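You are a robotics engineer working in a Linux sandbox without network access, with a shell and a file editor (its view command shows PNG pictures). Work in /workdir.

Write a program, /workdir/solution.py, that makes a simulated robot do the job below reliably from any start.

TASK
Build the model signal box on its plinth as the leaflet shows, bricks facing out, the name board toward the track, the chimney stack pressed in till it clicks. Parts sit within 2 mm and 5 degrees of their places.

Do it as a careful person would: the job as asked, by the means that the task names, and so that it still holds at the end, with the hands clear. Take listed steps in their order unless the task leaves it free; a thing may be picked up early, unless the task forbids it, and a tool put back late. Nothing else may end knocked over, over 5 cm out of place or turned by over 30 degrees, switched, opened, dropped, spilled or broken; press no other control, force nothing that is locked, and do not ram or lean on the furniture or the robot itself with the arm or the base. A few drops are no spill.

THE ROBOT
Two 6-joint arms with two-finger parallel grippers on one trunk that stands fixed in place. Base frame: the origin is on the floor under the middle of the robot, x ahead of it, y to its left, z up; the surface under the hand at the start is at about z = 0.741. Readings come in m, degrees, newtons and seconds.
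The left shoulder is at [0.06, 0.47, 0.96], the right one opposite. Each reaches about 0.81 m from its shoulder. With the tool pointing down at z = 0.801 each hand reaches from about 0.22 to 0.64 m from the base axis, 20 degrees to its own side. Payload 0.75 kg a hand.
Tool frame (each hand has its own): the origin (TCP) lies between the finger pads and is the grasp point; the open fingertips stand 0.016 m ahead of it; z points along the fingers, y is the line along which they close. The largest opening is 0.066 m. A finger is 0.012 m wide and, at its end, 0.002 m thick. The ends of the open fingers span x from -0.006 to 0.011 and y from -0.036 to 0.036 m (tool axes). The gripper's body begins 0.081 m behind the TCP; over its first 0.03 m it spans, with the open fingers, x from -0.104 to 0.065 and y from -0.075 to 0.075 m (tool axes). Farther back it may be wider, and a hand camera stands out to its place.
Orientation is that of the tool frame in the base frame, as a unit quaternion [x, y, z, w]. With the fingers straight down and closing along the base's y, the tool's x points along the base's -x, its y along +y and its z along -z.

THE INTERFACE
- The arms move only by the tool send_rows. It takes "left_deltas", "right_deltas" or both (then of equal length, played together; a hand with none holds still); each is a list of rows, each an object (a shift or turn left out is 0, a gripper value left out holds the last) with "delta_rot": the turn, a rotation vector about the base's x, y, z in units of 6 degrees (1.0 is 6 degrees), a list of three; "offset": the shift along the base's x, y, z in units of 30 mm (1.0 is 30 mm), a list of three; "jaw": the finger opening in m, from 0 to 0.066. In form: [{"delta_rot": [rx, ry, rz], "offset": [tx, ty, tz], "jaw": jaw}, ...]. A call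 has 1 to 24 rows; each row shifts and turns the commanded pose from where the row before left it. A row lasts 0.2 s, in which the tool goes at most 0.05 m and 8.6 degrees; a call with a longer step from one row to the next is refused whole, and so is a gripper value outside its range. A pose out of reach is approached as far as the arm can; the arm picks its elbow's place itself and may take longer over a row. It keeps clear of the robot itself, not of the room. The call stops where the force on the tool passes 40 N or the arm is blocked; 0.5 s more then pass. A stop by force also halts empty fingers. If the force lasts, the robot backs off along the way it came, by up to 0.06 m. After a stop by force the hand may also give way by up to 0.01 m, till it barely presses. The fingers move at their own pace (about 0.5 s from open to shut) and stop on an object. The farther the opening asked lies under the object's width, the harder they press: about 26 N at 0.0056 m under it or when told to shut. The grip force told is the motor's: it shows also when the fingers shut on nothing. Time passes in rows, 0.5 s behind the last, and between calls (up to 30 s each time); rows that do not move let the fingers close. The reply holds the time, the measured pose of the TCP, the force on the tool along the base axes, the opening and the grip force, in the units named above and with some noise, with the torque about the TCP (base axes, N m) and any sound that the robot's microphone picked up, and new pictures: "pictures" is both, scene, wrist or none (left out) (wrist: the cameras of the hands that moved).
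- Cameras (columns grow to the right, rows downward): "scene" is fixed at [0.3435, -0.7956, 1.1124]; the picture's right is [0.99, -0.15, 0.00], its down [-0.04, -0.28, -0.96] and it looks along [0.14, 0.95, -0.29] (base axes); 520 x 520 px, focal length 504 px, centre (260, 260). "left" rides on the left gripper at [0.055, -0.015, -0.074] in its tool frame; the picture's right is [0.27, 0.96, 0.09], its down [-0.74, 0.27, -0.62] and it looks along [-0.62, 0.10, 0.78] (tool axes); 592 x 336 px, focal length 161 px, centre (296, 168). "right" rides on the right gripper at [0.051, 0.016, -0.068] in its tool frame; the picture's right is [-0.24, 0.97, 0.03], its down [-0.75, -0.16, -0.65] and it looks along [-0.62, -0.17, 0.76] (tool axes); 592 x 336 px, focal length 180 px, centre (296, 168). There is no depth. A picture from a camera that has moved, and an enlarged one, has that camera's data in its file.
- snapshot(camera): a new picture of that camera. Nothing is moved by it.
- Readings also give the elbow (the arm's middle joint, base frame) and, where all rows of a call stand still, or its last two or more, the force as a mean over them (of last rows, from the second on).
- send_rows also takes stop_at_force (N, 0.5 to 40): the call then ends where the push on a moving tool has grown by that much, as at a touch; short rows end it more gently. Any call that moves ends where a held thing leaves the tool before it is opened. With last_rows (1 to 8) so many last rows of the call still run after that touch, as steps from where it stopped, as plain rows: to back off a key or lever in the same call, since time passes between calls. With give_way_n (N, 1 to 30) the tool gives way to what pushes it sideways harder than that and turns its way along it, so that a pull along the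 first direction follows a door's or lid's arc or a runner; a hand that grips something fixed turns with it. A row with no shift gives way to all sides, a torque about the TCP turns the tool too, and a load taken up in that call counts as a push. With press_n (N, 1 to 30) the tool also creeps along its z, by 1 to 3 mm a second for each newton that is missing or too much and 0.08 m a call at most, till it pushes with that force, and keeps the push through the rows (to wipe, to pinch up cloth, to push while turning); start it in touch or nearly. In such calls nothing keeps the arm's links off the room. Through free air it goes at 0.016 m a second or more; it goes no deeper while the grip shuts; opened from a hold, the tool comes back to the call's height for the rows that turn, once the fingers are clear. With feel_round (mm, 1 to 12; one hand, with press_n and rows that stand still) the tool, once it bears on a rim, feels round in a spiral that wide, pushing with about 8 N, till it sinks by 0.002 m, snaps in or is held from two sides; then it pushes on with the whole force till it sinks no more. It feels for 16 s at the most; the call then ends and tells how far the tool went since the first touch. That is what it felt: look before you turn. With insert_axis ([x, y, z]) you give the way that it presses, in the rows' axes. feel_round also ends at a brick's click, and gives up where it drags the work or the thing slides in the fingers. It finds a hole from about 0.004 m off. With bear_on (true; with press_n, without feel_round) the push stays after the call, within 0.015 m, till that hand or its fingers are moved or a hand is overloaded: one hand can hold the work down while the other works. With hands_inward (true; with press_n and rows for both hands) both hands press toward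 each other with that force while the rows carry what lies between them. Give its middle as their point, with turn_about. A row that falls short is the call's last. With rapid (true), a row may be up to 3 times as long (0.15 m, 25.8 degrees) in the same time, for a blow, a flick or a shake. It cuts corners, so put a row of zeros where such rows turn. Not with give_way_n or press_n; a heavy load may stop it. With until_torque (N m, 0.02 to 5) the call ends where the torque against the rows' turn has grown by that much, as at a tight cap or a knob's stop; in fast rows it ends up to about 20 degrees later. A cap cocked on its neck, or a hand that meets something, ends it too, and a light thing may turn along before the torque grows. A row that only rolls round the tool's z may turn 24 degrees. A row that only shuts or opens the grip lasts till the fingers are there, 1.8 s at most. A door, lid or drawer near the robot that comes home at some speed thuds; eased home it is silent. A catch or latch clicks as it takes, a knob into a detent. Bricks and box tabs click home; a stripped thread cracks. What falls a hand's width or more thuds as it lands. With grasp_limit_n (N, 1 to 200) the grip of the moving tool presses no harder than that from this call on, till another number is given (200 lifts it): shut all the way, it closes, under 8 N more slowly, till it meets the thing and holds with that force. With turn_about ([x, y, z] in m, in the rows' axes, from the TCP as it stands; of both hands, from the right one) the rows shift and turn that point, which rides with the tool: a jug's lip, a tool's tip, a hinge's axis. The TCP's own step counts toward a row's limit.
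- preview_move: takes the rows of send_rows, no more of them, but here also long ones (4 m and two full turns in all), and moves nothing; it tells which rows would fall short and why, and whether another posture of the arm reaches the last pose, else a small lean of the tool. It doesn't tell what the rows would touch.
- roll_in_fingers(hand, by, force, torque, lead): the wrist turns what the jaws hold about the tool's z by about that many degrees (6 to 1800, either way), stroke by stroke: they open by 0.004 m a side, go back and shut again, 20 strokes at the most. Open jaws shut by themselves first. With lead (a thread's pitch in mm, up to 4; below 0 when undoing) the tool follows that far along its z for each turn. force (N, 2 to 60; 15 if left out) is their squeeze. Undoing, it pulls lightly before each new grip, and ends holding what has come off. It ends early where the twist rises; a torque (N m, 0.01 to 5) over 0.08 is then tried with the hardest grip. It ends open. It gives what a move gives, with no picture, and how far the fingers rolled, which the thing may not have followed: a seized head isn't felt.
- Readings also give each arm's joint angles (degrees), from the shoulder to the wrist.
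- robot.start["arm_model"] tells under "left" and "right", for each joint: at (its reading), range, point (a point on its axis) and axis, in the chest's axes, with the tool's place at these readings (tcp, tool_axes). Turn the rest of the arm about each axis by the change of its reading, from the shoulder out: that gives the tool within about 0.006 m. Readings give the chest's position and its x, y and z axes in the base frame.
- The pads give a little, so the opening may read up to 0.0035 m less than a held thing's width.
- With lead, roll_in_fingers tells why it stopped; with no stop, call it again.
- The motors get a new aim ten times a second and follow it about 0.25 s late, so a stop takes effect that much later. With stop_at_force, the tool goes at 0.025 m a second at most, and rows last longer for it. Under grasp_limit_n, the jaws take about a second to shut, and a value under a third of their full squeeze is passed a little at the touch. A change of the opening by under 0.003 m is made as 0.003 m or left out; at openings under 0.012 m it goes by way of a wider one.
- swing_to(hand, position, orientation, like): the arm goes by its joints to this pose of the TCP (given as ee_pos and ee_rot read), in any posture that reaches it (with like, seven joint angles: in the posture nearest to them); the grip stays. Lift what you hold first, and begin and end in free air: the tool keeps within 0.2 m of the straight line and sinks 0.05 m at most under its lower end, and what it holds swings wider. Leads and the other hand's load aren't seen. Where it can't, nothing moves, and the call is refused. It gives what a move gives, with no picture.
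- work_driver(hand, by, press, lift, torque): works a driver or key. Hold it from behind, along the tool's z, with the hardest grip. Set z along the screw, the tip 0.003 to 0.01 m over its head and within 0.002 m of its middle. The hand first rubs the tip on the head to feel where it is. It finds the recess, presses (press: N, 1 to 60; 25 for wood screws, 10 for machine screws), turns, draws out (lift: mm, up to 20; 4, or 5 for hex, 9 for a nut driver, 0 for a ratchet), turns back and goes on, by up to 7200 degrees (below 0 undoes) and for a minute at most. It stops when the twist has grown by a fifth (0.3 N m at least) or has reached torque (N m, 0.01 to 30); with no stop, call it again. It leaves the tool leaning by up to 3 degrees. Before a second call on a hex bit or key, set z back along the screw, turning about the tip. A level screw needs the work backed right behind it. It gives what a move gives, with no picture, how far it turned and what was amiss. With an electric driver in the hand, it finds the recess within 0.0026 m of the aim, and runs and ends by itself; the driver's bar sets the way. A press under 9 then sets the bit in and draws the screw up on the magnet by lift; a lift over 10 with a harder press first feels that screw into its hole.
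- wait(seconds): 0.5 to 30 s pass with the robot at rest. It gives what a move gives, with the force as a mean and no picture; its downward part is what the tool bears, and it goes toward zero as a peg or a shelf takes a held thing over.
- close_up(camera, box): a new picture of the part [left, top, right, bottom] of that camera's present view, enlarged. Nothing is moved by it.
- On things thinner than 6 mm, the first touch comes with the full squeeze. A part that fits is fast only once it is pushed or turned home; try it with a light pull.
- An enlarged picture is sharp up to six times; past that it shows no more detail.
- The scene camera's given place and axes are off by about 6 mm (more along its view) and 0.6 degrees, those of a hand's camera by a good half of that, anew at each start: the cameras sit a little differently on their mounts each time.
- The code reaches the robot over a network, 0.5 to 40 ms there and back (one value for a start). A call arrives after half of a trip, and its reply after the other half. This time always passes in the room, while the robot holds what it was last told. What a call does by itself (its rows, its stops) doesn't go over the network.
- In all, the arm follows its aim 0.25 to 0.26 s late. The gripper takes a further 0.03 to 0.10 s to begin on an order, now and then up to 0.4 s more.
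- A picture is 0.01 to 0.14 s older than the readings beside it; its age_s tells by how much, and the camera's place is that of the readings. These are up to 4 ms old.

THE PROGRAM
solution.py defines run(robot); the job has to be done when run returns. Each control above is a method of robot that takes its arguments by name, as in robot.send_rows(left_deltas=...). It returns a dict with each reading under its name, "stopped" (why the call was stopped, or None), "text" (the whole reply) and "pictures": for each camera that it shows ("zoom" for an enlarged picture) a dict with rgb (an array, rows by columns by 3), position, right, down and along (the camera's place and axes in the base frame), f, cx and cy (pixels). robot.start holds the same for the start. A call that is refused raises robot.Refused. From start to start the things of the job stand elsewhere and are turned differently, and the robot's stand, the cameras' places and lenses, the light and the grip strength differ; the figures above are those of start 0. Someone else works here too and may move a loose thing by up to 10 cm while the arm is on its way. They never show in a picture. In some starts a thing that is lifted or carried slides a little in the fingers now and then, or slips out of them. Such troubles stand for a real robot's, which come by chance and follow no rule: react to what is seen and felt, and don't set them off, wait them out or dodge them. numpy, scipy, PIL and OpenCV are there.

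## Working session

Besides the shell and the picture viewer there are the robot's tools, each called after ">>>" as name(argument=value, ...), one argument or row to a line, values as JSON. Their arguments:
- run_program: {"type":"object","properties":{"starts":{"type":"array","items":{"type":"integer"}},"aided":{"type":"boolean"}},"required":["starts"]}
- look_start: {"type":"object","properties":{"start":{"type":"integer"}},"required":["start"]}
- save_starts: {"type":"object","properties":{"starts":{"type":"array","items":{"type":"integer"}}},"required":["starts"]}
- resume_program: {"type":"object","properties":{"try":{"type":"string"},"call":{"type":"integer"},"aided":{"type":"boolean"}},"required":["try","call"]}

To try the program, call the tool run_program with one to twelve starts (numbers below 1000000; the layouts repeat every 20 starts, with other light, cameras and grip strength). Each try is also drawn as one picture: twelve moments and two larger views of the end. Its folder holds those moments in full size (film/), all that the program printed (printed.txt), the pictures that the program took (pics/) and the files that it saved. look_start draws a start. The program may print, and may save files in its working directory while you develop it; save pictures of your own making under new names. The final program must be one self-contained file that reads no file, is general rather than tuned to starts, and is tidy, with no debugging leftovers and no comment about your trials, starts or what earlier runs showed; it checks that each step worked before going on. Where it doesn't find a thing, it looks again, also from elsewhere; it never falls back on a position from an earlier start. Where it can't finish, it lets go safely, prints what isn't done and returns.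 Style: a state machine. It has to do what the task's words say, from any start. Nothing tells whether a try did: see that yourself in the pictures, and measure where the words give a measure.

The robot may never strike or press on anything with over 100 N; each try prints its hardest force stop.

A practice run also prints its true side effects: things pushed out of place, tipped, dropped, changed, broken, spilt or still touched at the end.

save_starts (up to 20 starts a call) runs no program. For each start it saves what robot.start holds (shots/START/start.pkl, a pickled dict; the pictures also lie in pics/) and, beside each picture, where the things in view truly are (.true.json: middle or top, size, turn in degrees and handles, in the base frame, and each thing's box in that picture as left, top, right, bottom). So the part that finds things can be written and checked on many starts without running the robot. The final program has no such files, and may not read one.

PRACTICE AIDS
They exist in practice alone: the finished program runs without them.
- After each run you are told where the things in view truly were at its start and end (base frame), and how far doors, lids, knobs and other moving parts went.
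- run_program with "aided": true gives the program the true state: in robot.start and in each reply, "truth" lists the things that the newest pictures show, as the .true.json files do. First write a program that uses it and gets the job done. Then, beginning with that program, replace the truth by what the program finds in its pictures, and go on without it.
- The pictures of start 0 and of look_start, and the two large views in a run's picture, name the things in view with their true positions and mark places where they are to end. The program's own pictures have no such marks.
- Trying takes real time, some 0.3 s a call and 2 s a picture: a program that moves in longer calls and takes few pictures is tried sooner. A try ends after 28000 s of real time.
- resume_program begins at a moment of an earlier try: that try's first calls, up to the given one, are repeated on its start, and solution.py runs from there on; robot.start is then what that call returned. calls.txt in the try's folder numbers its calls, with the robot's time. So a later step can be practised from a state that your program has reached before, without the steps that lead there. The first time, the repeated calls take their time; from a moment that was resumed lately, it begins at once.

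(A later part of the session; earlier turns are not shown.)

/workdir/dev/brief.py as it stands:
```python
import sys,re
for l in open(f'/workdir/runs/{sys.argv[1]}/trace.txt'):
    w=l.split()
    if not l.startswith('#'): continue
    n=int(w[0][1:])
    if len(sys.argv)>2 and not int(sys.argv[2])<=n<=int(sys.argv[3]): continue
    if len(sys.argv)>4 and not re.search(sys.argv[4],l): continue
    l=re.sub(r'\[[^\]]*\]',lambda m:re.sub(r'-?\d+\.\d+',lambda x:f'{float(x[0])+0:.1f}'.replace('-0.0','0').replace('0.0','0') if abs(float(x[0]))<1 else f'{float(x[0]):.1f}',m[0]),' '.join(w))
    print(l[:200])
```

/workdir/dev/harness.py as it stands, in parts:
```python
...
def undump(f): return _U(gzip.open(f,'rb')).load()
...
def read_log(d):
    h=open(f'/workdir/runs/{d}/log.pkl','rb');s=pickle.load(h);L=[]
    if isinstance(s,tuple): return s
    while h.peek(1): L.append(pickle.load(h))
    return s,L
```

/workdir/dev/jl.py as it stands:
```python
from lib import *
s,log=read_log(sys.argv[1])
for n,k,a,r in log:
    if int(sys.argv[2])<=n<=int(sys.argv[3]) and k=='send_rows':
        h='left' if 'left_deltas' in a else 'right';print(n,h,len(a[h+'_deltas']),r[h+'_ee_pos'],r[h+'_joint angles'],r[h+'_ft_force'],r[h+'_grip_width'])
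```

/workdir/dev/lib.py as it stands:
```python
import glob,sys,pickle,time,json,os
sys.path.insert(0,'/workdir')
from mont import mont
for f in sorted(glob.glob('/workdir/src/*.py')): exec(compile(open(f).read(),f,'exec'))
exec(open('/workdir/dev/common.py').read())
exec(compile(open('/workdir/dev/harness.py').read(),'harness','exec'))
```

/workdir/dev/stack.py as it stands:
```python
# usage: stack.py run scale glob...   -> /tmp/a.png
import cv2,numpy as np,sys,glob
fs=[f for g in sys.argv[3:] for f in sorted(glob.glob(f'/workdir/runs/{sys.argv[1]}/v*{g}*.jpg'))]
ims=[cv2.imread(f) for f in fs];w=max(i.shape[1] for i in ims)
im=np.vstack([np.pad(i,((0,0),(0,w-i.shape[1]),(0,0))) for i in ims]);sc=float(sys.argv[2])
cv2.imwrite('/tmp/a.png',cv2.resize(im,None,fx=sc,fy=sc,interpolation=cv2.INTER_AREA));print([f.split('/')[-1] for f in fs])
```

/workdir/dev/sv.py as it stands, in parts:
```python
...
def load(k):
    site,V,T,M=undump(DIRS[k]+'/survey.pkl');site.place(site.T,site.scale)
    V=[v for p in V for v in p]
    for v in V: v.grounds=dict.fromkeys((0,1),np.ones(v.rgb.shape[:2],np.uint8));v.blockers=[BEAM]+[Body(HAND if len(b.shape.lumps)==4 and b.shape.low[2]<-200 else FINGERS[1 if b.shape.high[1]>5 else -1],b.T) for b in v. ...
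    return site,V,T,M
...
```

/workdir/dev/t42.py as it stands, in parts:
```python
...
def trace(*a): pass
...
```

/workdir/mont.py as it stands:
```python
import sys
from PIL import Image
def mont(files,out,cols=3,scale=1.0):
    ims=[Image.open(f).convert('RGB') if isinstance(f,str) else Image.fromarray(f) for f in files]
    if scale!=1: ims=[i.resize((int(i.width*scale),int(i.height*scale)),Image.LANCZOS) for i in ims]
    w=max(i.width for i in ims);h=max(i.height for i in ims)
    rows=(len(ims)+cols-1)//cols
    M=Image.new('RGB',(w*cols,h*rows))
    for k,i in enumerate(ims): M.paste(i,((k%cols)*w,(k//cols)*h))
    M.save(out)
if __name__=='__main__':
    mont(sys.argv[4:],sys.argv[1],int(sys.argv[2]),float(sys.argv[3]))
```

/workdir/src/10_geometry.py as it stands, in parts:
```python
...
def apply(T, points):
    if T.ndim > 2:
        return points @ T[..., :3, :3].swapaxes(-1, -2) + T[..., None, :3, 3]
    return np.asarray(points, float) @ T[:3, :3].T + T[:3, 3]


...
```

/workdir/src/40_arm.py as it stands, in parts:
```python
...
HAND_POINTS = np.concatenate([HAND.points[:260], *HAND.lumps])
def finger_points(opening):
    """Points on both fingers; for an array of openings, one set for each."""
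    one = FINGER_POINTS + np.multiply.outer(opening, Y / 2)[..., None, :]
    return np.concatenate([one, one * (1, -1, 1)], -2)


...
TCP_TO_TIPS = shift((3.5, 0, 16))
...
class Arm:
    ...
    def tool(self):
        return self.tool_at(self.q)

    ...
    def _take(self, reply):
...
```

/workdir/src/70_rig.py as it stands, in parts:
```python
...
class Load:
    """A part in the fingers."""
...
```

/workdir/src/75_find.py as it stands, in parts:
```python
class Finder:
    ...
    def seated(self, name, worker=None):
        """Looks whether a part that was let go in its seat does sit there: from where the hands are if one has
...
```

```bash
cd /workdir && python dev/stack.py 030_start47 0.75 0395 0409 0424; python dev/brief.py 030_start47 395 425 "go|SEEN" | cut -c1-150; cat runs/0{23,24,26,29,30}_start*/trace.txt | grep SEATED | sed 's/\[.*//' | awk '{n=$3; s=$(NF-1); c=$NF; print s+c, s, c, n}' | sort -n | head -24 | tr '\n' ';'
```

```text
['v0395_held.jpg', 'v0409_held.jpg', 'v0424_seated.jpg']
#395 SEEN [47.4 9.5 -2.6 -0.8] togo [0.7 -0.3] depths [2.0 1.4 -1.9 -2.5] Fz 6.80
#396 go [45.5 9.1 -2.2 0] togo [0.9 -2.6] depths [3.6 3.1 0.3 -0.2] err [1.3 -2.6 0.3] Fz 0.60
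#397 go [43.9 9.1 -2.3 0.7] togo [1.1 -2.0] depths [5.3 4.8 1.8 1.3] err [2.2 -1.4 0.3] Fz 3.00
#400 SEEN [43.5 9.2 -2.6 0.8] togo [1.2 -1.8] depths [6.0 5.5 1.9 1.4] Fz 3.00
#402 go [38.6 -0.2 -0.3 -0.3] togo [1.1 -2.4] depths [8.8 8.8 8.3 8.3] err [1.1 -2.7 -0.9] Fz -0.60
#405 SEEN [38.9 -2.3 -0.9 -0.4] togo [1.4 -4.2] depths [8.9 9.1 7.5 7.6] Fz -0.60
#406 go [33.1 -0.4 0.1 -0.5] togo [2.1 -3.8] depths [13.9 14.0 14.1 14.2] err [2.1 -4.2 -1.8] Fz -3.50
#409 SEEN [33.0 -0.5 0.1 -0.7] togo [2.1 -3.6] depths [14.0 14.0 14.2 14.2] Fz -3.50
#410 go [24.0 0 -0.1 -0.5] togo [2.1 -3.1] depths [23.2 23.2 23.1 23.1] err [2.1 -3.5 -2.0] Fz -1.70
#411 go [16.5 -0.1 -0.1 -0.5] togo [1.9 -3.3] depths [30.7 30.7 30.5 30.6] err [1.9 -3.7 -0.5] Fz 0.60
#412 go [10.2 0 -0.2 -0.7] togo [2.3 -2.7] depths [37.2 37.2 36.9 36.9] err [2.3 -3.2 0.6] Fz 4.80
#413 go [1.5 -0.1 0.1 -0.4] togo [1.8 -3.1] depths [45.5 45.5 45.7 45.7] err [1.8 -3.4 -1.6] Fz 4.00
#414 go [-1.9 -0.1 0 -0.5] togo [2.7 -2.7] depths [49.1 49.1 49.1 49.1] err [2.8 -3.1 -1.4] Fz 3.20
#417 SEEN [-2.0 -0.6 -0.2 -1.2] togo [3.2 -3.6] depths [49.3 49.4 49.0 49.0] Fz 3.20
0.67 0.51 0.16 two-window;0.71 0.56 0.15 chimney;0.83 0.61 0.22 flue;0.87 0.62 0.25 stairs;0.92 0.71 0.21 flue;0.93 0.63 0.30 flue;0.96 0.61 0.35 two-window;0.96 0.64 0.32 flue;0.97 0.59 0.38 two-window;0.97 0.63 0.34 chimney;0.99 0.59 0.40 chimney;0.99 0.61 0.38 chimney;0.99 0.70 0.29 stove;1 0.63 0.37 door;1.01 0.73 0.28 one-window;1.03 0.76 0.27 door;1.05 0.68 0.37 door;1.05 0.74 0.31 one-window;1.06 0.67 0.39 door;1.07 0.64 0.43 chimney;1.07 0.69 0.38 chimney;1.08 0.71 0.37 cabin;1.09 0.61 0.48 door;1.1 0.60 0.50 two-window;
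```

View /tmp/a.png

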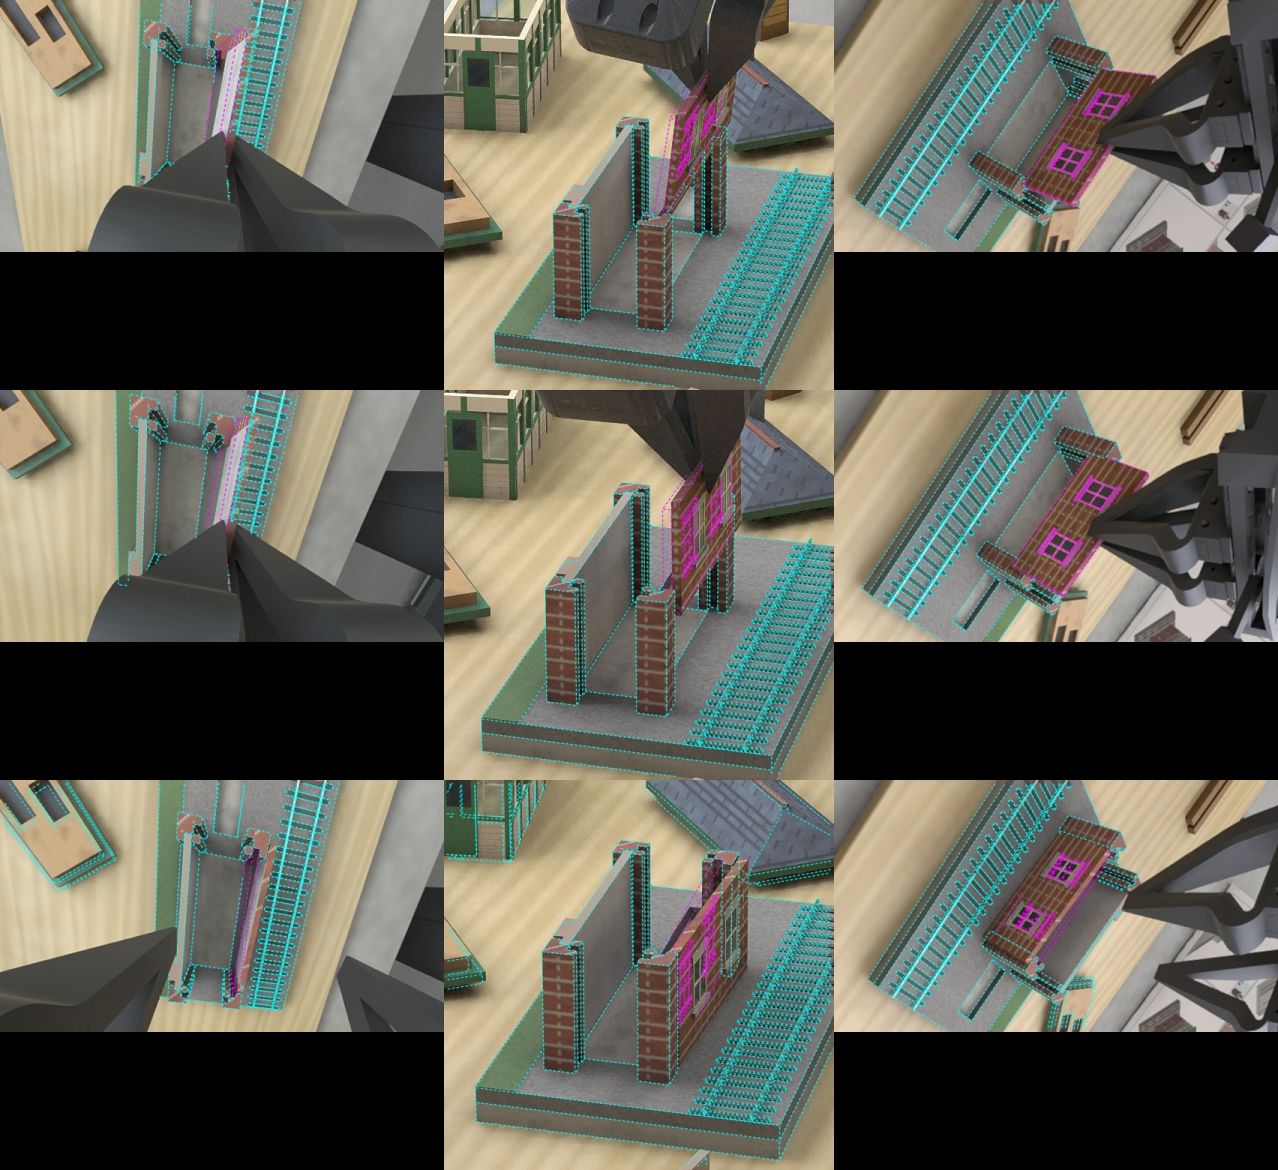

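```bash
cd /workdir && python - <<'EOF'
import glob,re,numpy as np
L=[];G=[]
for f in sorted(glob.glob('/workdir/runs/0[23][03469]_start*/trace.txt')):
    last=None
    for l in open(f):
        if 'SEEN' in l: last=l
        if 'grip vs plan' in l: G.append((abs(float(l.split('[')[1].split()[1])),f[14:25],l.split()[0]))
        if ('STATE CHECK' in l or 'STATE PRESS' in l) and last:
            t=np.array(re.search(r'togo \[(.*?)\]',last)[1].split(),float);L.append((float(np.abs(t).max()),f[14:25],l.split()[3]));last=None
print(len(L),sorted(L)[::-1][:16]);print(len(G),sorted(G)[::-1][:14])
EOF
sed -n '/^def nudges/,/^$/p;/^def grid/,/^$/p;/^def best_fit/,/^$/p;/^def scan/,/^$/p' src/30_vision.py src/10_geometry.py; python dev/brief.py 030_start38 0 9999 "=====|TROUBLE|closed|lower 0|carry|seek|face" | awk -F'[# ]' '$2>450' | cut -c1-130 | grep -v "carry Way" | head -70
```

```text
295 [(3.57, '030_start47', 'two-window'), (3.33, '030_start38', 'desk'), (2.5, '029_start34', 'one-window'), (2.35, '029_start31', 'one-window'), (2.03, '029_start36', 'roof'), (1.78, '023_start27', 'chimney'), (1.76, '024_start40', 'two-window'), (1.57, '026_start51', 'two-window'), (1.52, '026_start52', 'one-window'), (1.47, '023_start25', 'one-window'), (1.45, '026_start77', 'chimney'), (1.44, '026_start52', 'chimney'), (1.34, '024_start57', 'one-window'), (1.34, '024_start46', 'floor'), (1.26, '024_start43', 'roof'), (1.22, '026_start48', 'two-window')]
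367 [(5.81, '026_start52', '#605'), (3.84, '026_start52', '#379'), (2.87, '030_start47', '#341'), (2.71, '023_start27', '#1556'), (1.88, '023_start24', '#692'), (1.76, '026_start77', '#441'), (1.62, '029_start34', '#469'), (1.43, '024_start43', '#570'), (1.36, '026_start51', '#1558'), (1.32, '030_start44', '#628'), (1.27, '026_start51', '#1259'), (1.24, '026_start51', '#1966'), (1.22, '026_start77', '#1165'), (1.2, '029_start30', '#1215')]
def grid(anchor, reach, step, turns=(0,), lifts=(0,)):
    """Motions that shift things over a disc in the anchor's x and y, turn them about its z and
    lift them along it."""
    marks = np.arange(-(reach // step), reach // step + 1) * step
    spots = [(x, y, z) for x in marks for y in marks for z in lifts if np.hypot(x, y) <= reach + step / 2]
    local = np.tile([turn(Z, degrees) for degrees in turns], (len(spots), 1, 1))
    local[:, :3, 3] = np.repeat(spots, len(turns), 0)
    return anchor @ local @ inv(anchor)

def scan(views, bodies, starts, motions, step, others=()):
    """For each motion to start with, the best one to follow it: scores and whole motions, the best first."""
    found = []
    for start in starts:
        scores = sweep(views, [body.moved(start) for body in bodies], motions, step, others)
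        found.append((scores.max(), motions[scores.argmax()] @ start))
    return sorted(found, key=lambda item: -item[0])

def best_fit(starts, *terms):
    """The best of the fits that begin with these motions; a very good one ends the search."""
    best = None
    for start in starts:
        fit = Fit(*terms, start=start)
        if not best or fit.share > best.share + 0.01:
            best = fit
        if best.share > 0.85:
            break
    return best

def nudges(T, size):
    """No motion, then shifts either way along the axes of a pose."""
    return [STILL, *(shift(sign * size * axis) for axis in T[:3, :3].T for sign in (1, -1))]

#493 ===== door wall left 1.07 lean 0.22 cant -0.21 [0 0 32.8]
#503 lower 0 [0 0.1 0.4 -0.1 -0.3 -0.1] 4.70
#506 closed 3.90 3.14
#510 TROUBLE the door wall has slipped out of the fingers
#532 seek door wall door wall 1.55 1.55 [-311.9 30.4 -8.4]
#538 ===== door wall left 22.23 lean 1.17 cant -0.90 [-8.5 1.0 22.0]
#550 closed 43.20 44.00
#556 carry Stopover 22.03
#564 lower 0 [0.6 -0.1 1.7 0.1 -0.3 0] 7.10
#576 ===== door wall right 13.47 lean 0.36 cant -0.01 [0 1.2 22.0]
#589 closed 27.30 28.23
#595 carry Meeting 9.85
#608 closed 3.90 3.14
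#686 ===== floor left 1.16 lean 15.04 cant 0.03 [1.6 0 1.8]
#699 lower 0 [-1.1 0.3 0 -0.1 0.4 0.2] 4.20
#701 closed 43.50 44.28
#760 ===== stairs right 1.42 lean 14.52 cant 0.03 [-3.4 0 14.5]
#773 lower 0 [-0.8 -0.4 -1.1 0.1 0.1 -0.2] 3.40
#775 closed 13.80 14.76
#835 ===== desk right 3.67 lean 30.36 cant -0.41 [-3.0 0 10.5]
#846 lower 0 [-1.4 -0.8 27.1 0.2 0.5 0.6] 4.30
#848 closed 0.00 11.07
#851 TROUBLE the fingers did not close on the desk
#870 ===== desk right 3.69 lean 30.31 cant -0.74 [-3.0 0 10.5]
#881 lower 0 [-2.9 -2.9 28.4 -0.1 0.6 0.9] 4.60
#883 closed 0.00 11.07
#886 TROUBLE the fingers did not close on the desk
#905 ===== desk right 3.68 lean 30.49 cant -0.49 [-3.0 0 10.5]
#916 lower 0 [-1.2 -3.3 31.3 -0.1 0.7 1.1] 3.00
#918 closed 0.00 11.07
#921 TROUBLE the fingers did not close on the desk
#940 ===== desk right 3.69 lean 30.38 cant -0.68 [-3.0 0 10.5]
#951 lower 0 [-4.2 -5.7 30.0 -0.9 1.4 1.1] 3.80
#953 closed 0.00 11.07
#956 TROUBLE the fingers did not close on the desk
#975 ===== desk right 3.64 lean 30.24 cant -0.03 [-3.0 0 10.5]
#985 TROUBLE the right arm did not get where it was sent
#1004 ===== desk right 3.67 lean 30.39 cant -0.34 [-3.0 0 10.5]
#1015 lower 0 [1.5 4.1 28.1 1.3 -0.5 0.3] 4.60
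#1017 closed 0.00 11.07
#1020 TROUBLE the fingers did not close on the desk
#1039 ===== desk right 3.69 lean 30.36 cant -0.69 [-3.0 0 10.5]
#1050 lower 0 [1.5 4.2 13.5 1.3 -0.6 -0.1] 4.20
#1052 closed 9.90 11.07
#1086 TROUBLE the right arm stopped: stopped in row 5 (right hand): the held thing left the tool; the commanded pose is now the me
#1116 seek desk desk 0.79 0.33 [-251.4 51.6 7.7]
#1122 seek desk desk 0.99 1.04 [-6.4 25.8 71.7]
#1129 ===== desk left 3.48 lean 52.11 cant -0.06 [0 -1.0 14.1]
#1139 lower 0 [0.5 0.1 0.7 0.1 0 0.1] 3.80
#1141 closed 17.40 18.45
#1196 ===== stove right 3.49 lean 37.19 cant -0.08 [0 -3.6 11.8]
#1209 lower 0 [-0.3 -1.2 1.2 -0.7 0.9 -1.0] 4.50
#1211 closed 10.20 11.53
#1264 ===== lever frame left 2.67 lean 14.87 cant 0.13 [-6.6 0 8.1]
#1275 lower 0 [-0.3 -1.6 0.3 -0.2 -0.1 0.1] 2.20
#1277 closed 10.20 11.07
#1338 ===== cabin left 2.22 lean 22.52 cant 0.06 [16.1 0 34.1]
#1348 lower 0 [-0.2 0 -0.6 0.1 0.2 0.2] 3.90
#1350 closed 41.40 42.44
#1357 TROUBLE the left arm stopped: stopped in row 7 (left hand): the held thing left the tool; the commanded pose is now the meas
#1377 seek cabin cabin 1.60 1.60 [232.5 39.1 21.6]
#1383 ===== cabin right 13.93 lean 59.95 cant -0.04 [-46.6 1.0 38.9]
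#1394 lower 0 [-0.1 0.8 -0.1 -0.1 -0.4 0.1] 4.30
#1396 closed 1.80 2.77
#1402 carry Stopover 4.29
#1410 lower 0 [-0.2 -0.4 0.2 0 0 0.4] 7.10
#1425 ===== cabin left 0.41 lean 0.05 cant 0.01 [0 0 33.7]
#1438 lower 0 [-0.5 0.3 1.2 0.1 -0.1 0.3] 4.00
#1440 closed 41.40 42.44
#1499 ===== roof left 2.12 lean 7.64 cant -0.05 [14.4 0 3.4]
```

```bash
cd /workdir/dev && export OMP_NUM_THREADS=1 && cat > t43.py <<'EOF'
from lib import *
job,_=undump(glob.glob('../runs/030_start38/k08[23]*_INSPECT.pkl')[0]);site=job.site;arm=job.rig.arms['right']
s,L=read_log('030_start38')
for n,k,a,r in L:
    if k=='send_rows' and (839<=n<=846 or n in(881,916,951,984,985,1015,1048,1049,1050)):
        arm._take(r);out=[]
        for T in (arm.tool,arm.reading@TCP_TO_TIPS):
            P=np.r_[HAND_POINTS,finger_points(arm.opening)];W=apply(T,P)
            d=np.linalg.norm(np.maximum(np.abs(W[:,[0,2]]-(90,803))-(90,30),0),axis=1);out+=[d.min().round(),P[d.argmin()].round(),W[d.argmin()].round()]
        print(n,arm.tool[:3,3].round(),arm.tool[:3,2].round(2),*out)
        if n in(846,985): print([l for l in r['text'].split('\n') if not l.startswith(('left','right','chest','clock'))],[k for k in r if not k.startswith(('left','right'))])
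print(arm.tool.round(2))
EOF
python t43.py; cd ..; ls runs/030_start38/v08[34]*
```

```text
840 [ 197. -120.  833.] [-0.44 -0.25 -0.86] 1.0 [-2. 35.  0.] [181. -89. 832.] 0.0 [ 2. 35.  0.] [ 179. -103.  833.]
841 [ 198. -119.  832.] [-0.44 -0.25 -0.86] 0.0 [ 2. 35.  0.] [179. -89. 833.] 0.0 [ 2. 35.  0.] [ 180. -101.  832.]
843 [ 197. -120.  831.] [-0.44 -0.25 -0.86] 4.0 [ 5. 19.  0.] [ 184. -105.  833.] 6.0 [ 5. 19.  0.] [ 186. -117.  833.]
844 [ 195. -124.  807.] [-0.44 -0.26 -0.86] 2.0 [ 5. 19.  0.] [ 182. -110.  810.] 3.0 [ 5. 19.  0.] [ 183. -121.  810.]
845 [ 197. -120.  792.] [-0.44 -0.25 -0.86] 4.0 [ 5. 19.  0.] [ 184. -106.  794.] 5.0 [ 5. 19.  0.] [ 185. -117.  795.]
846 [ 197. -123.  781.] [-0.44 -0.26 -0.86] 3.0 [ 5. 19.  0.] [ 183. -108.  784.] 4.0 [ 5. 19.  0.] [ 184. -120.  784.]
[] ['stopped', 'text', 'clock', 'chest position', 'chest axes', 'pictures']
881 [ 195. -125.  782.] [-0.45 -0.26 -0.86] 2.0 [ 5. 19.  0.] [ 182. -111.  785.] 3.0 [ 5. 19.  0.] [ 183. -122.  786.]
916 [ 197. -125.  785.] [-0.45 -0.26 -0.86] 3.0 [ 5. 19.  0.] [ 183. -111.  788.] 4.0 [ 5. 19.  0.] [ 184. -123.  789.]
951 [ 194. -128.  784.] [-0.46 -0.28 -0.85] 0.0 [ 5. 19.  0.] [ 180. -113.  787.] 2.0 [ 5. 19.  0.] [ 182. -125.  787.]
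984 [ 190. -130.  832.] [-0.47 -0.28 -0.84] 0.0 [ 2. 19.  0.] [ 179. -115.  833.] 1.0 [ 2. 19.  0.] [ 181. -126.  833.]
985 [ 190. -134.  832.] [-0.48 -0.3  -0.83] 0.0 [ 2. 19.  0.] [ 178. -118.  833.] 1.0 [ 2. 19.  0.] [ 180. -130.  834.]
[] ['stopped', 'text', 'clock', 'chest position', 'chest axes', 'pictures']
1015 [ 200. -118.  782.] [-0.43 -0.24 -0.87] 6.0 [ 5. 19.  0.] [ 186. -103.  785.] 7.0 [ 5. 19.  0.] [ 187. -115.  785.]
1048 [ 198. -121.  794.] [-0.43 -0.25 -0.87] 4.0 [ 5. 19.  0.] [ 184. -107.  797.] 5.0 [ 5. 19.  0.] [ 185. -119.  797.]
1049 [ 200. -118.  777.] [-0.43 -0.23 -0.87] 7.0 [ 5. 19.  0.] [ 187. -103.  780.] 7.0 [ 5. 19.  0.] [ 187. -115.  780.]
1050 [ 200. -118.  768.] [-0.43 -0.23 -0.87] 7.0 [ 5. 20. -2.] [ 186. -102.  772.] 7.0 [ 5. 20. -2.] [ 187. -114.  772.]
[[  -0.75   -0.5    -0.43  199.72]
 [  -0.44    0.87   -0.23 -117.97]
 [   0.49    0.01   -0.87  767.53]
 [   0.      0.      0.      1.  ]]
runs/030_start38/v0835_examine.jpg
runs/030_start38/v0839_refine.jpg
runs/030_start38/v0842_refine.jpg
```

```bash
cd /workdir && python dev/jl.py 030_start38 838 850 | cut -c1-170; sed -n 838,850p runs/030_start38/calls.txt | tr '\n' ';'; python dev/stack.py 030_start38 0.7 0835 0842
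```

```text
838 right 1 [0.2546, -0.1157, 0.8043] [56.4, 43.5, 0.0, 79.3, 9.8, 87.6, 23.0] [1.1, 0.3, 4.5] 0.066
840 right 18 [0.2081, -0.125, 0.8459] [60.4, 33.6, 0.0, 88.8, 12.1, 87.1, 26.0] [0.7, 1.4, 3.4] 0.066
841 right 9 [0.209, -0.1237, 0.845] [60.3, 33.8, 0.0, 88.5, 12.1, 87.0, 26.1] [0.1, 1.4, 4.3] 0.066
843 right 1 [0.2087, -0.1247, 0.8437] [60.3, 33.9, 0.0, 88.8, 12.2, 86.8, 26.0] [-1.7, -1.8, 3.1] 0.0351
844 right 9 [0.2061, -0.1291, 0.8203] [60.3, 36.2, 0.0, 90.1, 12.3, 84.1, 25.0] [0.7, 1.6, 1.6] 0.0351
845 right 9 [0.2084, -0.1251, 0.8046] [60.2, 38.4, 0.0, 89.4, 12.4, 82.2, 23.9] [-1.5, -2.3, 3.5] 0.0351
846 right 8 [0.2075, -0.1276, 0.7942] [60.2, 39.4, 0.0, 90.0, 12.4, 80.8, 23.6] [0.9, 2.1, 4.3] 0.0351
847 right 1 [0.2071, -0.1286, 0.7914] [60.2, 39.7, 0.0, 90.3, 12.4, 80.5, 23.5] [2.1, 4.3, 1.8] 0.0
848 right 1 [0.2071, -0.1286, 0.7914] [60.2, 39.7, 0.0, 90.3, 12.4, 80.5, 23.5] [1.8, 3.1, 1.2] 0.0
849 right 1 [0.207, -0.1287, 0.7915] [60.2, 39.7, 0.0, 90.3, 12.4, 80.5, 23.5] [-1.9, -4.5, 2.0] 0.0351
850 right 9 [0.2067, -0.1299, 0.843] [60.2, 33.8, 0.0, 89.5, 12.1, 87.3, 24.2] [0.6, 0.8, -7.1] 0.0351
838 1603.0 s send_rows;839 1603.0 s close_up;840 1607.0 s send_rows;841 1608.9 s send_rows;842 1608.9 s close_up;843 1609.9 s send_rows;844 1612.2 s send_rows;845 1614.5 s send_rows;846 1616.7 s send_rows;847 1619.4 s send_rows;848 1620.1 s send_rows;849 1621.0 s send_rows;850 1623.3 s send_rows;['v0835_examine.jpg', 'v0842_refine.jpg']
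```

View /tmp/a.png

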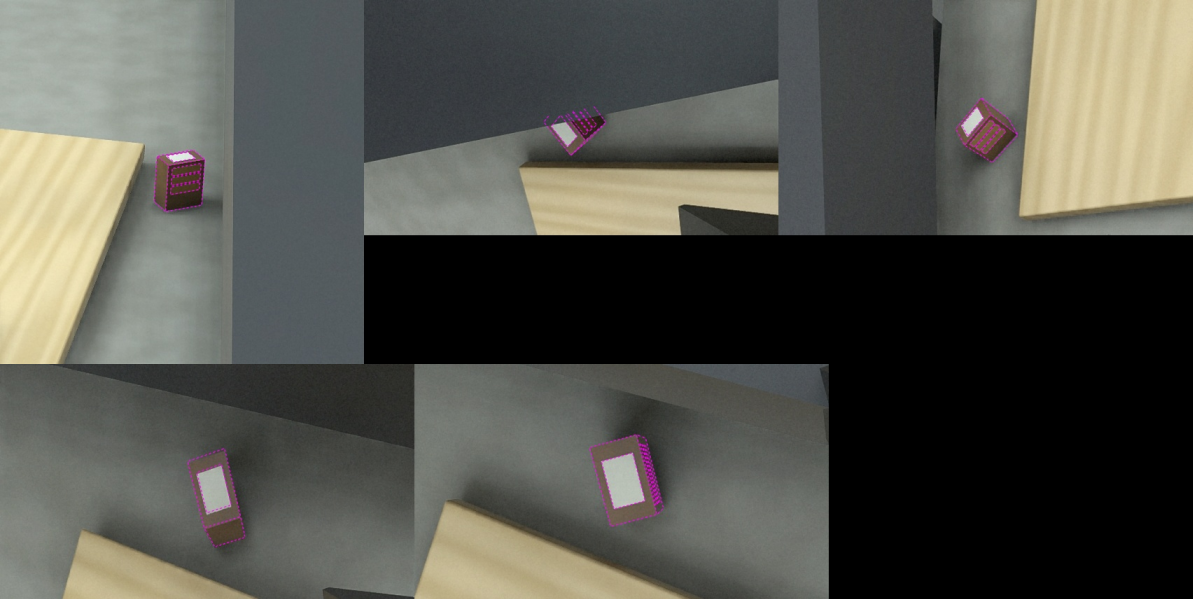

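```bash
cd /workdir/dev && export OMP_NUM_THREADS=1 && python - <<'EOF'
import pickle,glob,collections
for d in sorted(glob.glob('/workdir/runs/0[23][3469 0]_start*')):
    try: h=open(d+'/log.pkl','rb');pickle.load(h)
    except Exception: continue
    seen=collections.defaultdict(list)
    while h.peek(1):
        n,k,a,r=pickle.load(h)
        if k!='send_rows': continue
        for l in r['text'].split('\n'):
            key=l.split(':')[0]
            if key not in ('clock','chest position','chest axes') and not any(key==s+t for s in('left','right') for t in('_ee_pos','_ee_rot','_ft_force','_ft_torque','_grip_width','_gripper_force','_joint angles','_elbow')) and not l.startswith(('heard','stop')): seen[l[:40]].append((n,l))
    for k,v in list(seen.items())[:4]: print(d[-11:],len(v),[n for n,_ in v][:6],v[0][1][:260])
EOF
```

```text
023_start22 1 [1] left_mean force: [1.95, -0.91, 3.13]
023_start22 1 [1] right_mean force: [6.92, 9.14, 4.95]
023_start22 348 [1, 5, 6, 8, 9, 10] left joints allow a turn about the tool's z of: [170.0, -170.0]
023_start22 1 [2] left_mean force: [0.16, -0.6, 0.44]
023_start24 1 [1] left_mean force: [-3.37, 3.69, -2.89]
023_start24 1 [1] right_mean force: [0.92, 1.0, 2.5]
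023_start24 389 [1, 48, 49, 51, 52, 53] right joints allow a turn about the tool's z of: [170.0, -170.0]
023_start24 1 [2] left_mean force: [3.75, -1.03, 5.73]
023_start25 1 [1] left_mean force: [-1.96, 2.56, -1.99]
023_start25 1 [1] right_mean force: [2.96, 1.6, 5.86]
023_start25 367 [1, 53, 54, 56, 57, 58] right joints allow a turn about the tool's z of: [170.0, -170.0]
023_start25 1 [2] left_mean force: [4.77, -1.67, 7.7]
023_start27 1 [1] left_mean force: [4.32, -1.6, 6.51]
023_start27 1 [1] right_mean force: [0.54, 0.15, -0.07]
023_start27 617 [1, 4, 5, 6, 8, 9] left joints allow a turn about the tool's z of: [170.0, -170.0]
023_start27 1 [2] left_mean force: [3.62, -1.67, 5.95]
023_start37 1 [1] left_mean force: [-0.94, -0.78, 0.06]
023_start37 1 [1] right_mean force: [-4.23, -6.04, -3.99]
023_start37 315 [1, 5, 6, 8, 9, 12] left joints allow a turn about the tool's z of: [170.0, -170.0]
023_start37 1 [2] left_mean force: [-1.04, -0.9, 0.19]
024_start40 1 [1] left_mean force: [1.95, -2.57, 1.88]
024_start40 1 [1] right_mean force: [5.28, 1.5, 7.6]
024_start40 447 [1, 64, 65, 67, 68, 71] right joints allow a turn about the tool's z of: [170.0, -170.0]
024_start40 1 [2] left_mean force: [4.51, -1.68, 7.6]
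024_start41 1 [1] left_mean force: [-0.93, -0.52, 1.23]
024_start41 1 [1] right_mean force: [4.81, 5.91, 2.83]
024_start41 371 [1, 4, 5, 7, 8, 9] left joints allow a turn about the tool's z of: [170.0, -170.0]
024_start41 1 [2] left_mean force: [-1.15, -0.43, 1.06]
024_start43 1 [1] left_mean force: [-1.85, 2.95, -1.4]
024_start43 1 [1] right_mean force: [-1.83, 0.02, -2.26]
024_start43 434 [1, 63, 64, 66, 67, 70] right joints allow a turn about the tool's z of: [170.0, -170.0]
024_start43 285 [2, 3, 5, 6, 7, 9] left joints allow a turn about the tool's z of: [170.0, -170.0]
024_start46 1 [1] left_mean force: [-1.73, 2.92, -1.31]
024_start46 1 [1] right_mean force: [3.21, 0.24, 4.97]
024_start46 382 [1, 62, 63, 65, 66, 69] right joints allow a turn about the tool's z of: [170.0, -170.0]
024_start46 1 [2] left_mean force: [4.66, -0.06, 7.51]
024_start49 1 [1] left_mean force: [-0.8, 0.56, -1.17]
024_start49 1 [1] right_mean force: [0.41, -0.28, 0.3]
024_start49 308 [1, 68, 69, 71, 72, 75] right joints allow a turn about the tool's z of: [170.0, -170.0]
024_start49 1 [2] left_mean force: [0.29, -1.08, -0.47]
024_start57 1 [1] left_mean force: [2.52, -1.73, 4.99]
024_start57 1 [1] right_mean force: [-0.46, -0.31, 0.4]
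024_start57 465 [1, 4, 5, 7, 8, 11] left joints allow a turn about the tool's z of: [170.0, -170.0]
024_start57 1 [2] left_mean force: [2.32, -1.4, 4.5]
026_start48 1 [1] left_mean force: [-0.91, 1.01, -0.85]
026_start48 1 [1] right_mean force: [1.57, 1.17, 4.01]
026_start48 353 [1, 65, 66, 68, 69, 72] right joints allow a turn about the tool's z of: [170.0, -170.0]
026_start48 1 [2] left_mean force: [2.27, -1.23, 3.78]
026_start50 1 [1] left_mean force: [2.75, -3.8, 2.44]
026_start50 1 [1] right_mean force: [4.3, 0.95, 7.55]
026_start50 1 [1] right joints allow a turn about the tool's z of: [170.0, -170.0]
026_start50 198 [2, 3, 5, 6, 7, 9] left joints allow a turn about the tool's z of: [170.0, -170.0]
026_start51 1 [1] left_mean force: [4.41, -6.55, 2.03]
026_start51 1 [1] right_mean force: [1.99, 1.3, 4.05]
026_start51 1064 [1, 64, 65, 67, 68, 71] right joints allow a turn about the tool's z of: [170.0, -170.0]
026_start51 333 [2, 3, 5, 6, 7, 9] left joints allow a turn about the tool's z of: [170.0, -170.0]
026_start52 1 [1] left_mean force: [-2.1, 2.79, -1.86]
026_start52 1 [1] right_mean force: [3.2, 0.54, 6.52]
026_start52 517 [1, 70, 71, 73, 74, 77] right joints allow a turn about the tool's z of: [170.0, -170.0]
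026_start52 1 [2] left_mean force: [5.33, -2.15, 7.91]
026_start77 1 [1] left_mean force: [-0.02, 0.05, -0.78]
026_start77 1 [1] right_mean force: [3.37, 1.52, 3.78]
026_start77 566 [1, 64, 65, 67, 68, 70] right joints allow a turn about the tool's z of: [170.0, -170.0]
026_start77 1 [2] left_mean force: [1.34, -1.43, 1.81]
029_start30 1 [1] left_mean force: [-3.9, 6.1, -2.37]
029_start30 1 [1] right_mean force: [-0.88, -0.37, -1.5]
029_start30 622 [1, 63, 64, 66, 67, 70] right joints allow a turn about the tool's z of: [170.0, -170.0]
029_start30 253 [2, 3, 5, 6, 7, 9] left joints allow a turn about the tool's z of: [180.0, -170.0]
029_start31 1 [1] left_mean force: [5.52, -8.69, 3.58]
029_start31 1 [1] right_mean force: [4.46, 1.7, 7.15]
029_start31 461 [1, 64, 65, 67, 68, 71] right joints allow a turn about the tool's z of: [170.0, -170.0]
029_start31 182 [2, 3, 5, 6, 7, 9] left joints allow a turn about the tool's z of: [180.0, -170.0]
029_start33 268 [1, 2, 61, 62, 64, 65] right joints allow a turn about the tool's z of: [170.0, -170.0]
029_start33 1 [2] left_mean force: [-0.75, 0.13, -0.57]
029_start33 1 [2] right_mean force: [3.36, 1.67, 4.74]
029_start33 1 [3] left_mean force: [2.85, -1.68, 3.58]
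029_start34 1 [1] left_mean force: [3.75, -1.03, 5.61]
029_start34 1 [1] right_mean force: [-2.12, -2.31, -2.3]
029_start34 394 [1, 2, 5, 6, 7, 9] left joints allow a turn about the tool's z of: [170.0, -170.0]
029_start34 1 [2] left_mean force: [0.88, -0.76, 1.4]
029_start35 1 [1] left_mean force: [-1.33, 1.06, -0.99]
029_start35 1 [1] right_mean force: [0.66, 0.18, 1.52]
029_start35 288 [1, 63, 64, 66, 67, 70] right joints allow a turn about the tool's z of: [170.0, -170.0]
029_start35 1 [2] left_mean force: [6.2, -2.09, 8.39]
029_start36 1 [1] left_mean force: [2.01, -1.54, 2.34]
029_start36 1 [1] right_mean force: [5.59, 5.72, 3.03]
029_start36 430 [1, 5, 6, 8, 9, 10] left joints allow a turn about the tool's z of: [170.0, -170.0]
029_start36 1 [2] left_mean force: [0.62, -1.21, 0.15]
030_start38 403 [1, 2, 65, 66, 67, 69] right joints allow a turn about the tool's z of: [170.0, -170.0]
030_start38 1 [2] left_mean force: [-2.3, 1.44, -1.07]
030_start38 1 [2] right_mean force: [4.14, 0.88, 6.32]
030_start38 1 [3] left_mean force: [4.07, -0.25, 5.76]
030_start39 1 [1] left_mean force: [2.28, -1.97, 1.54]
030_start39 1 [1] right_mean force: [-0.4, -0.49, 0.16]
030_start39 371 [1, 61, 62, 64, 65, 66] right joints allow a turn about the tool's z of: [170.0, -170.0]
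030_start39 1 [2] left_mean force: [3.55, 0.04, 6.41]
030_start42 1 [1] left_mean force: [2.35, -1.85, 1.51]
030_start42 1 [1] right_mean force: [3.1, 0.33, 5.01]
030_start42 356 [1, 2, 64, 65, 67, 68] right joints allow a turn about the tool's z of: [170.0, -170.0]
030_start42 1 [2] left_mean force: [2.5, -2.31, 1.31]
030_start44 1 [1] left_mean force: [-0.16, -0.03, -0.45]
030_start44 1 [1] right_mean force: [2.74, -0.04, 4.77]
030_start44 428 [1, 64, 65, 67, 68, 69] right joints allow a turn about the tool's z of: [170.0, -170.0]
030_start44 1 [2] left_mean force: [3.86, -1.37, 5.17]
030_start45 1 [1] left_mean force: [3.09, -3.19, 1.89]
030_start45 1 [1] right_mean force: [1.6, 0.38, 4.45]
030_start45 378 [1, 64, 65, 67, 68, 71] right joints allow a turn about the tool's z of: [170.0, -170.0]
030_start45 1 [2] left_mean force: [3.35, -0.07, 4.57]
030_start47 1 [1] left_mean force: [-6.99, 9.82, -4.17]
030_start47 1 [1] right_mean force: [3.54, 0.27, 6.38]
030_start47 307 [1, 64, 65, 67, 68, 71] right joints allow a turn about the tool's z of: [170.0, -170.0]
030_start47 327 [2, 3, 5, 6, 8, 9] left joints allow a turn about the tool's z of: [170.0, -170.0]
```

```bash
cd /workdir/dev
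python - <<'EOF'
import pickle,glob,collections
seen=collections.defaultdict(list)
for d in sorted(glob.glob('/workdir/runs/0[23][34690]_start*')):
    try: h=open(d+'/log.pkl','rb');pickle.load(h)
    except Exception: continue
    while h.peek(1):
        n,k,a,r=pickle.load(h)
        if k!='send_rows': continue
        for key in r:
            kk=key.replace('left','').replace('right','')
            seen[kk].append((d[-11:],n,str(r[key])[:330]))
for k,v in seen.items():
    if len(v)<3000 and k not in('heard','stops so far'): print(repr(k),len(v),dict(collections.Counter(x[0] for x in v)) if len(v)<200 else '',v[-1])
EOF
```

```text
'stopped in row 9 ( hand)' 2 {'023_start37': 1, '026_start51': 1} ('026_start51', 2307, 'the force on the tool passed its limit at 42 N (the readings are from after the stop); the commanded pose is now the measured one')
'stopped in row 7 ( hand)' 4 {'024_start49': 1, '026_start51': 1, '029_start34': 1, '030_start38': 1} ('030_start38', 1357, 'the held thing left the tool; the commanded pose is now the measured one')
' hand out of reach, approached as far as the arm can' 15 {'030_start38': 15} ('030_start38', 1044, "row 15 (row 15: the arm would meet the robot's body; short by 0.006 m and 0.0 degrees)")
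'stopped in row 5 ( hand)' 1 {'030_start38': 1} ('030_start38', 1086, 'the held thing left the tool; the commanded pose is now the measured one')
```

```bash
cd /workdir/dev && export OMP_NUM_THREADS=1 && cat > t43.py <<'EOF'
from lib import *
job,_=undump(glob.glob('../runs/030_start38/k08[23]*_INSPECT.pkl')[0]);site=job.site;arm=job.rig.arms['right']
s,L=read_log('030_start38')
for n,k,a,r in L:
    m=[v for kk,v in r.items() if 'out of reach' in kk]
    if m:
        arm._take(r);T=arm.reading@TCP_TO_TIPS
        P=np.r_[HAND_POINTS,finger_points(arm.opening)];W=apply(T,P)
        d=np.linalg.norm(np.maximum(np.abs(W[:,[0,2]]-(90,803))-(90,30),0),axis=1)
        print(n,len(a['right_deltas']),round(arm.opening),d.min().round(),W[d.argmin()].round(),m[0][:24],m[0][-42:])
EOF
python t43.py; python - <<'EOF'
import json,glob
for k in range(20):
    out={}
    for f in glob.glob(f'/workdir/shots/{k}/**/*.true.json',recursive=True):
        J=json.load(open(f));J=J if isinstance(J,list) else J.get('things',[])
        for t in J:
            if 'middle' in t and t['middle'][0]<0.275: out[t['name']]=t['middle'][0]
    if out: print(k,out)
EOF
```

```text
840 18 66 0.0 [ 179. -103.  833.] row 15 (row 15: the arm  's body; short by 0.009 m and 0.0 degrees)
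841 9 66 0.0 [ 180. -101.  832.] row 7 (row 7: the arm wo 's body; short by 0.007 m and 0.0 degrees)
875 17 66 0.0 [ 180. -107.  832.] row 16 (row 16: the arm  's body; short by 0.007 m and 0.0 degrees)
876 9 66 0.0 [ 179. -106.  833.] row 7 (row 7: the arm wo 's body; short by 0.009 m and 0.0 degrees)
910 16 66 1.0 [ 181. -107.  833.] row 15 (row 15: the arm  's body; short by 0.006 m and 0.0 degrees)
911 9 66 0.0 [ 179. -108.  833.] row 7 (row 7: the arm wo 's body; short by 0.009 m and 0.0 degrees)
945 16 66 0.0 [ 180. -108.  833.] row 15 (row 15: the arm  's body; short by 0.004 m and 0.0 degrees)
946 9 66 0.0 [ 180. -109.  833.] row 7 (row 7: the arm wo 's body; short by 0.008 m and 0.0 degrees)
980 16 66 0.0 [ 179. -109.  833.] row 15 (row 15: the arm  's body; short by 0.005 m and 0.0 degrees)
981 9 66 0.0 [ 180. -113.  833.] row 7 (row 7: the arm wo 's body; short by 0.009 m and 0.0 degrees)
984 9 35 1.0 [ 181. -126.  833.] row 7 (row 7: the arm wo 's body; short by 0.005 m and 0.0 degrees)
985 9 35 1.0 [ 180. -130.  834.] row 7 (row 7: the arm wo 's body; short by 0.007 m and 0.0 degrees)
1009 18 66 0.0 [ 180. -104.  832.] row 15 (row 15: the arm  's body; short by 0.005 m and 0.0 degrees)
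1010 9 66 0.0 [ 180. -106.  833.] row 7 (row 7: the arm wo 's body; short by 0.008 m and 0.0 degrees)
1044 16 66 1.0 [ 181. -102.  833.] row 15 (row 15: the arm  's body; short by 0.006 m and 0.0 degrees)
```

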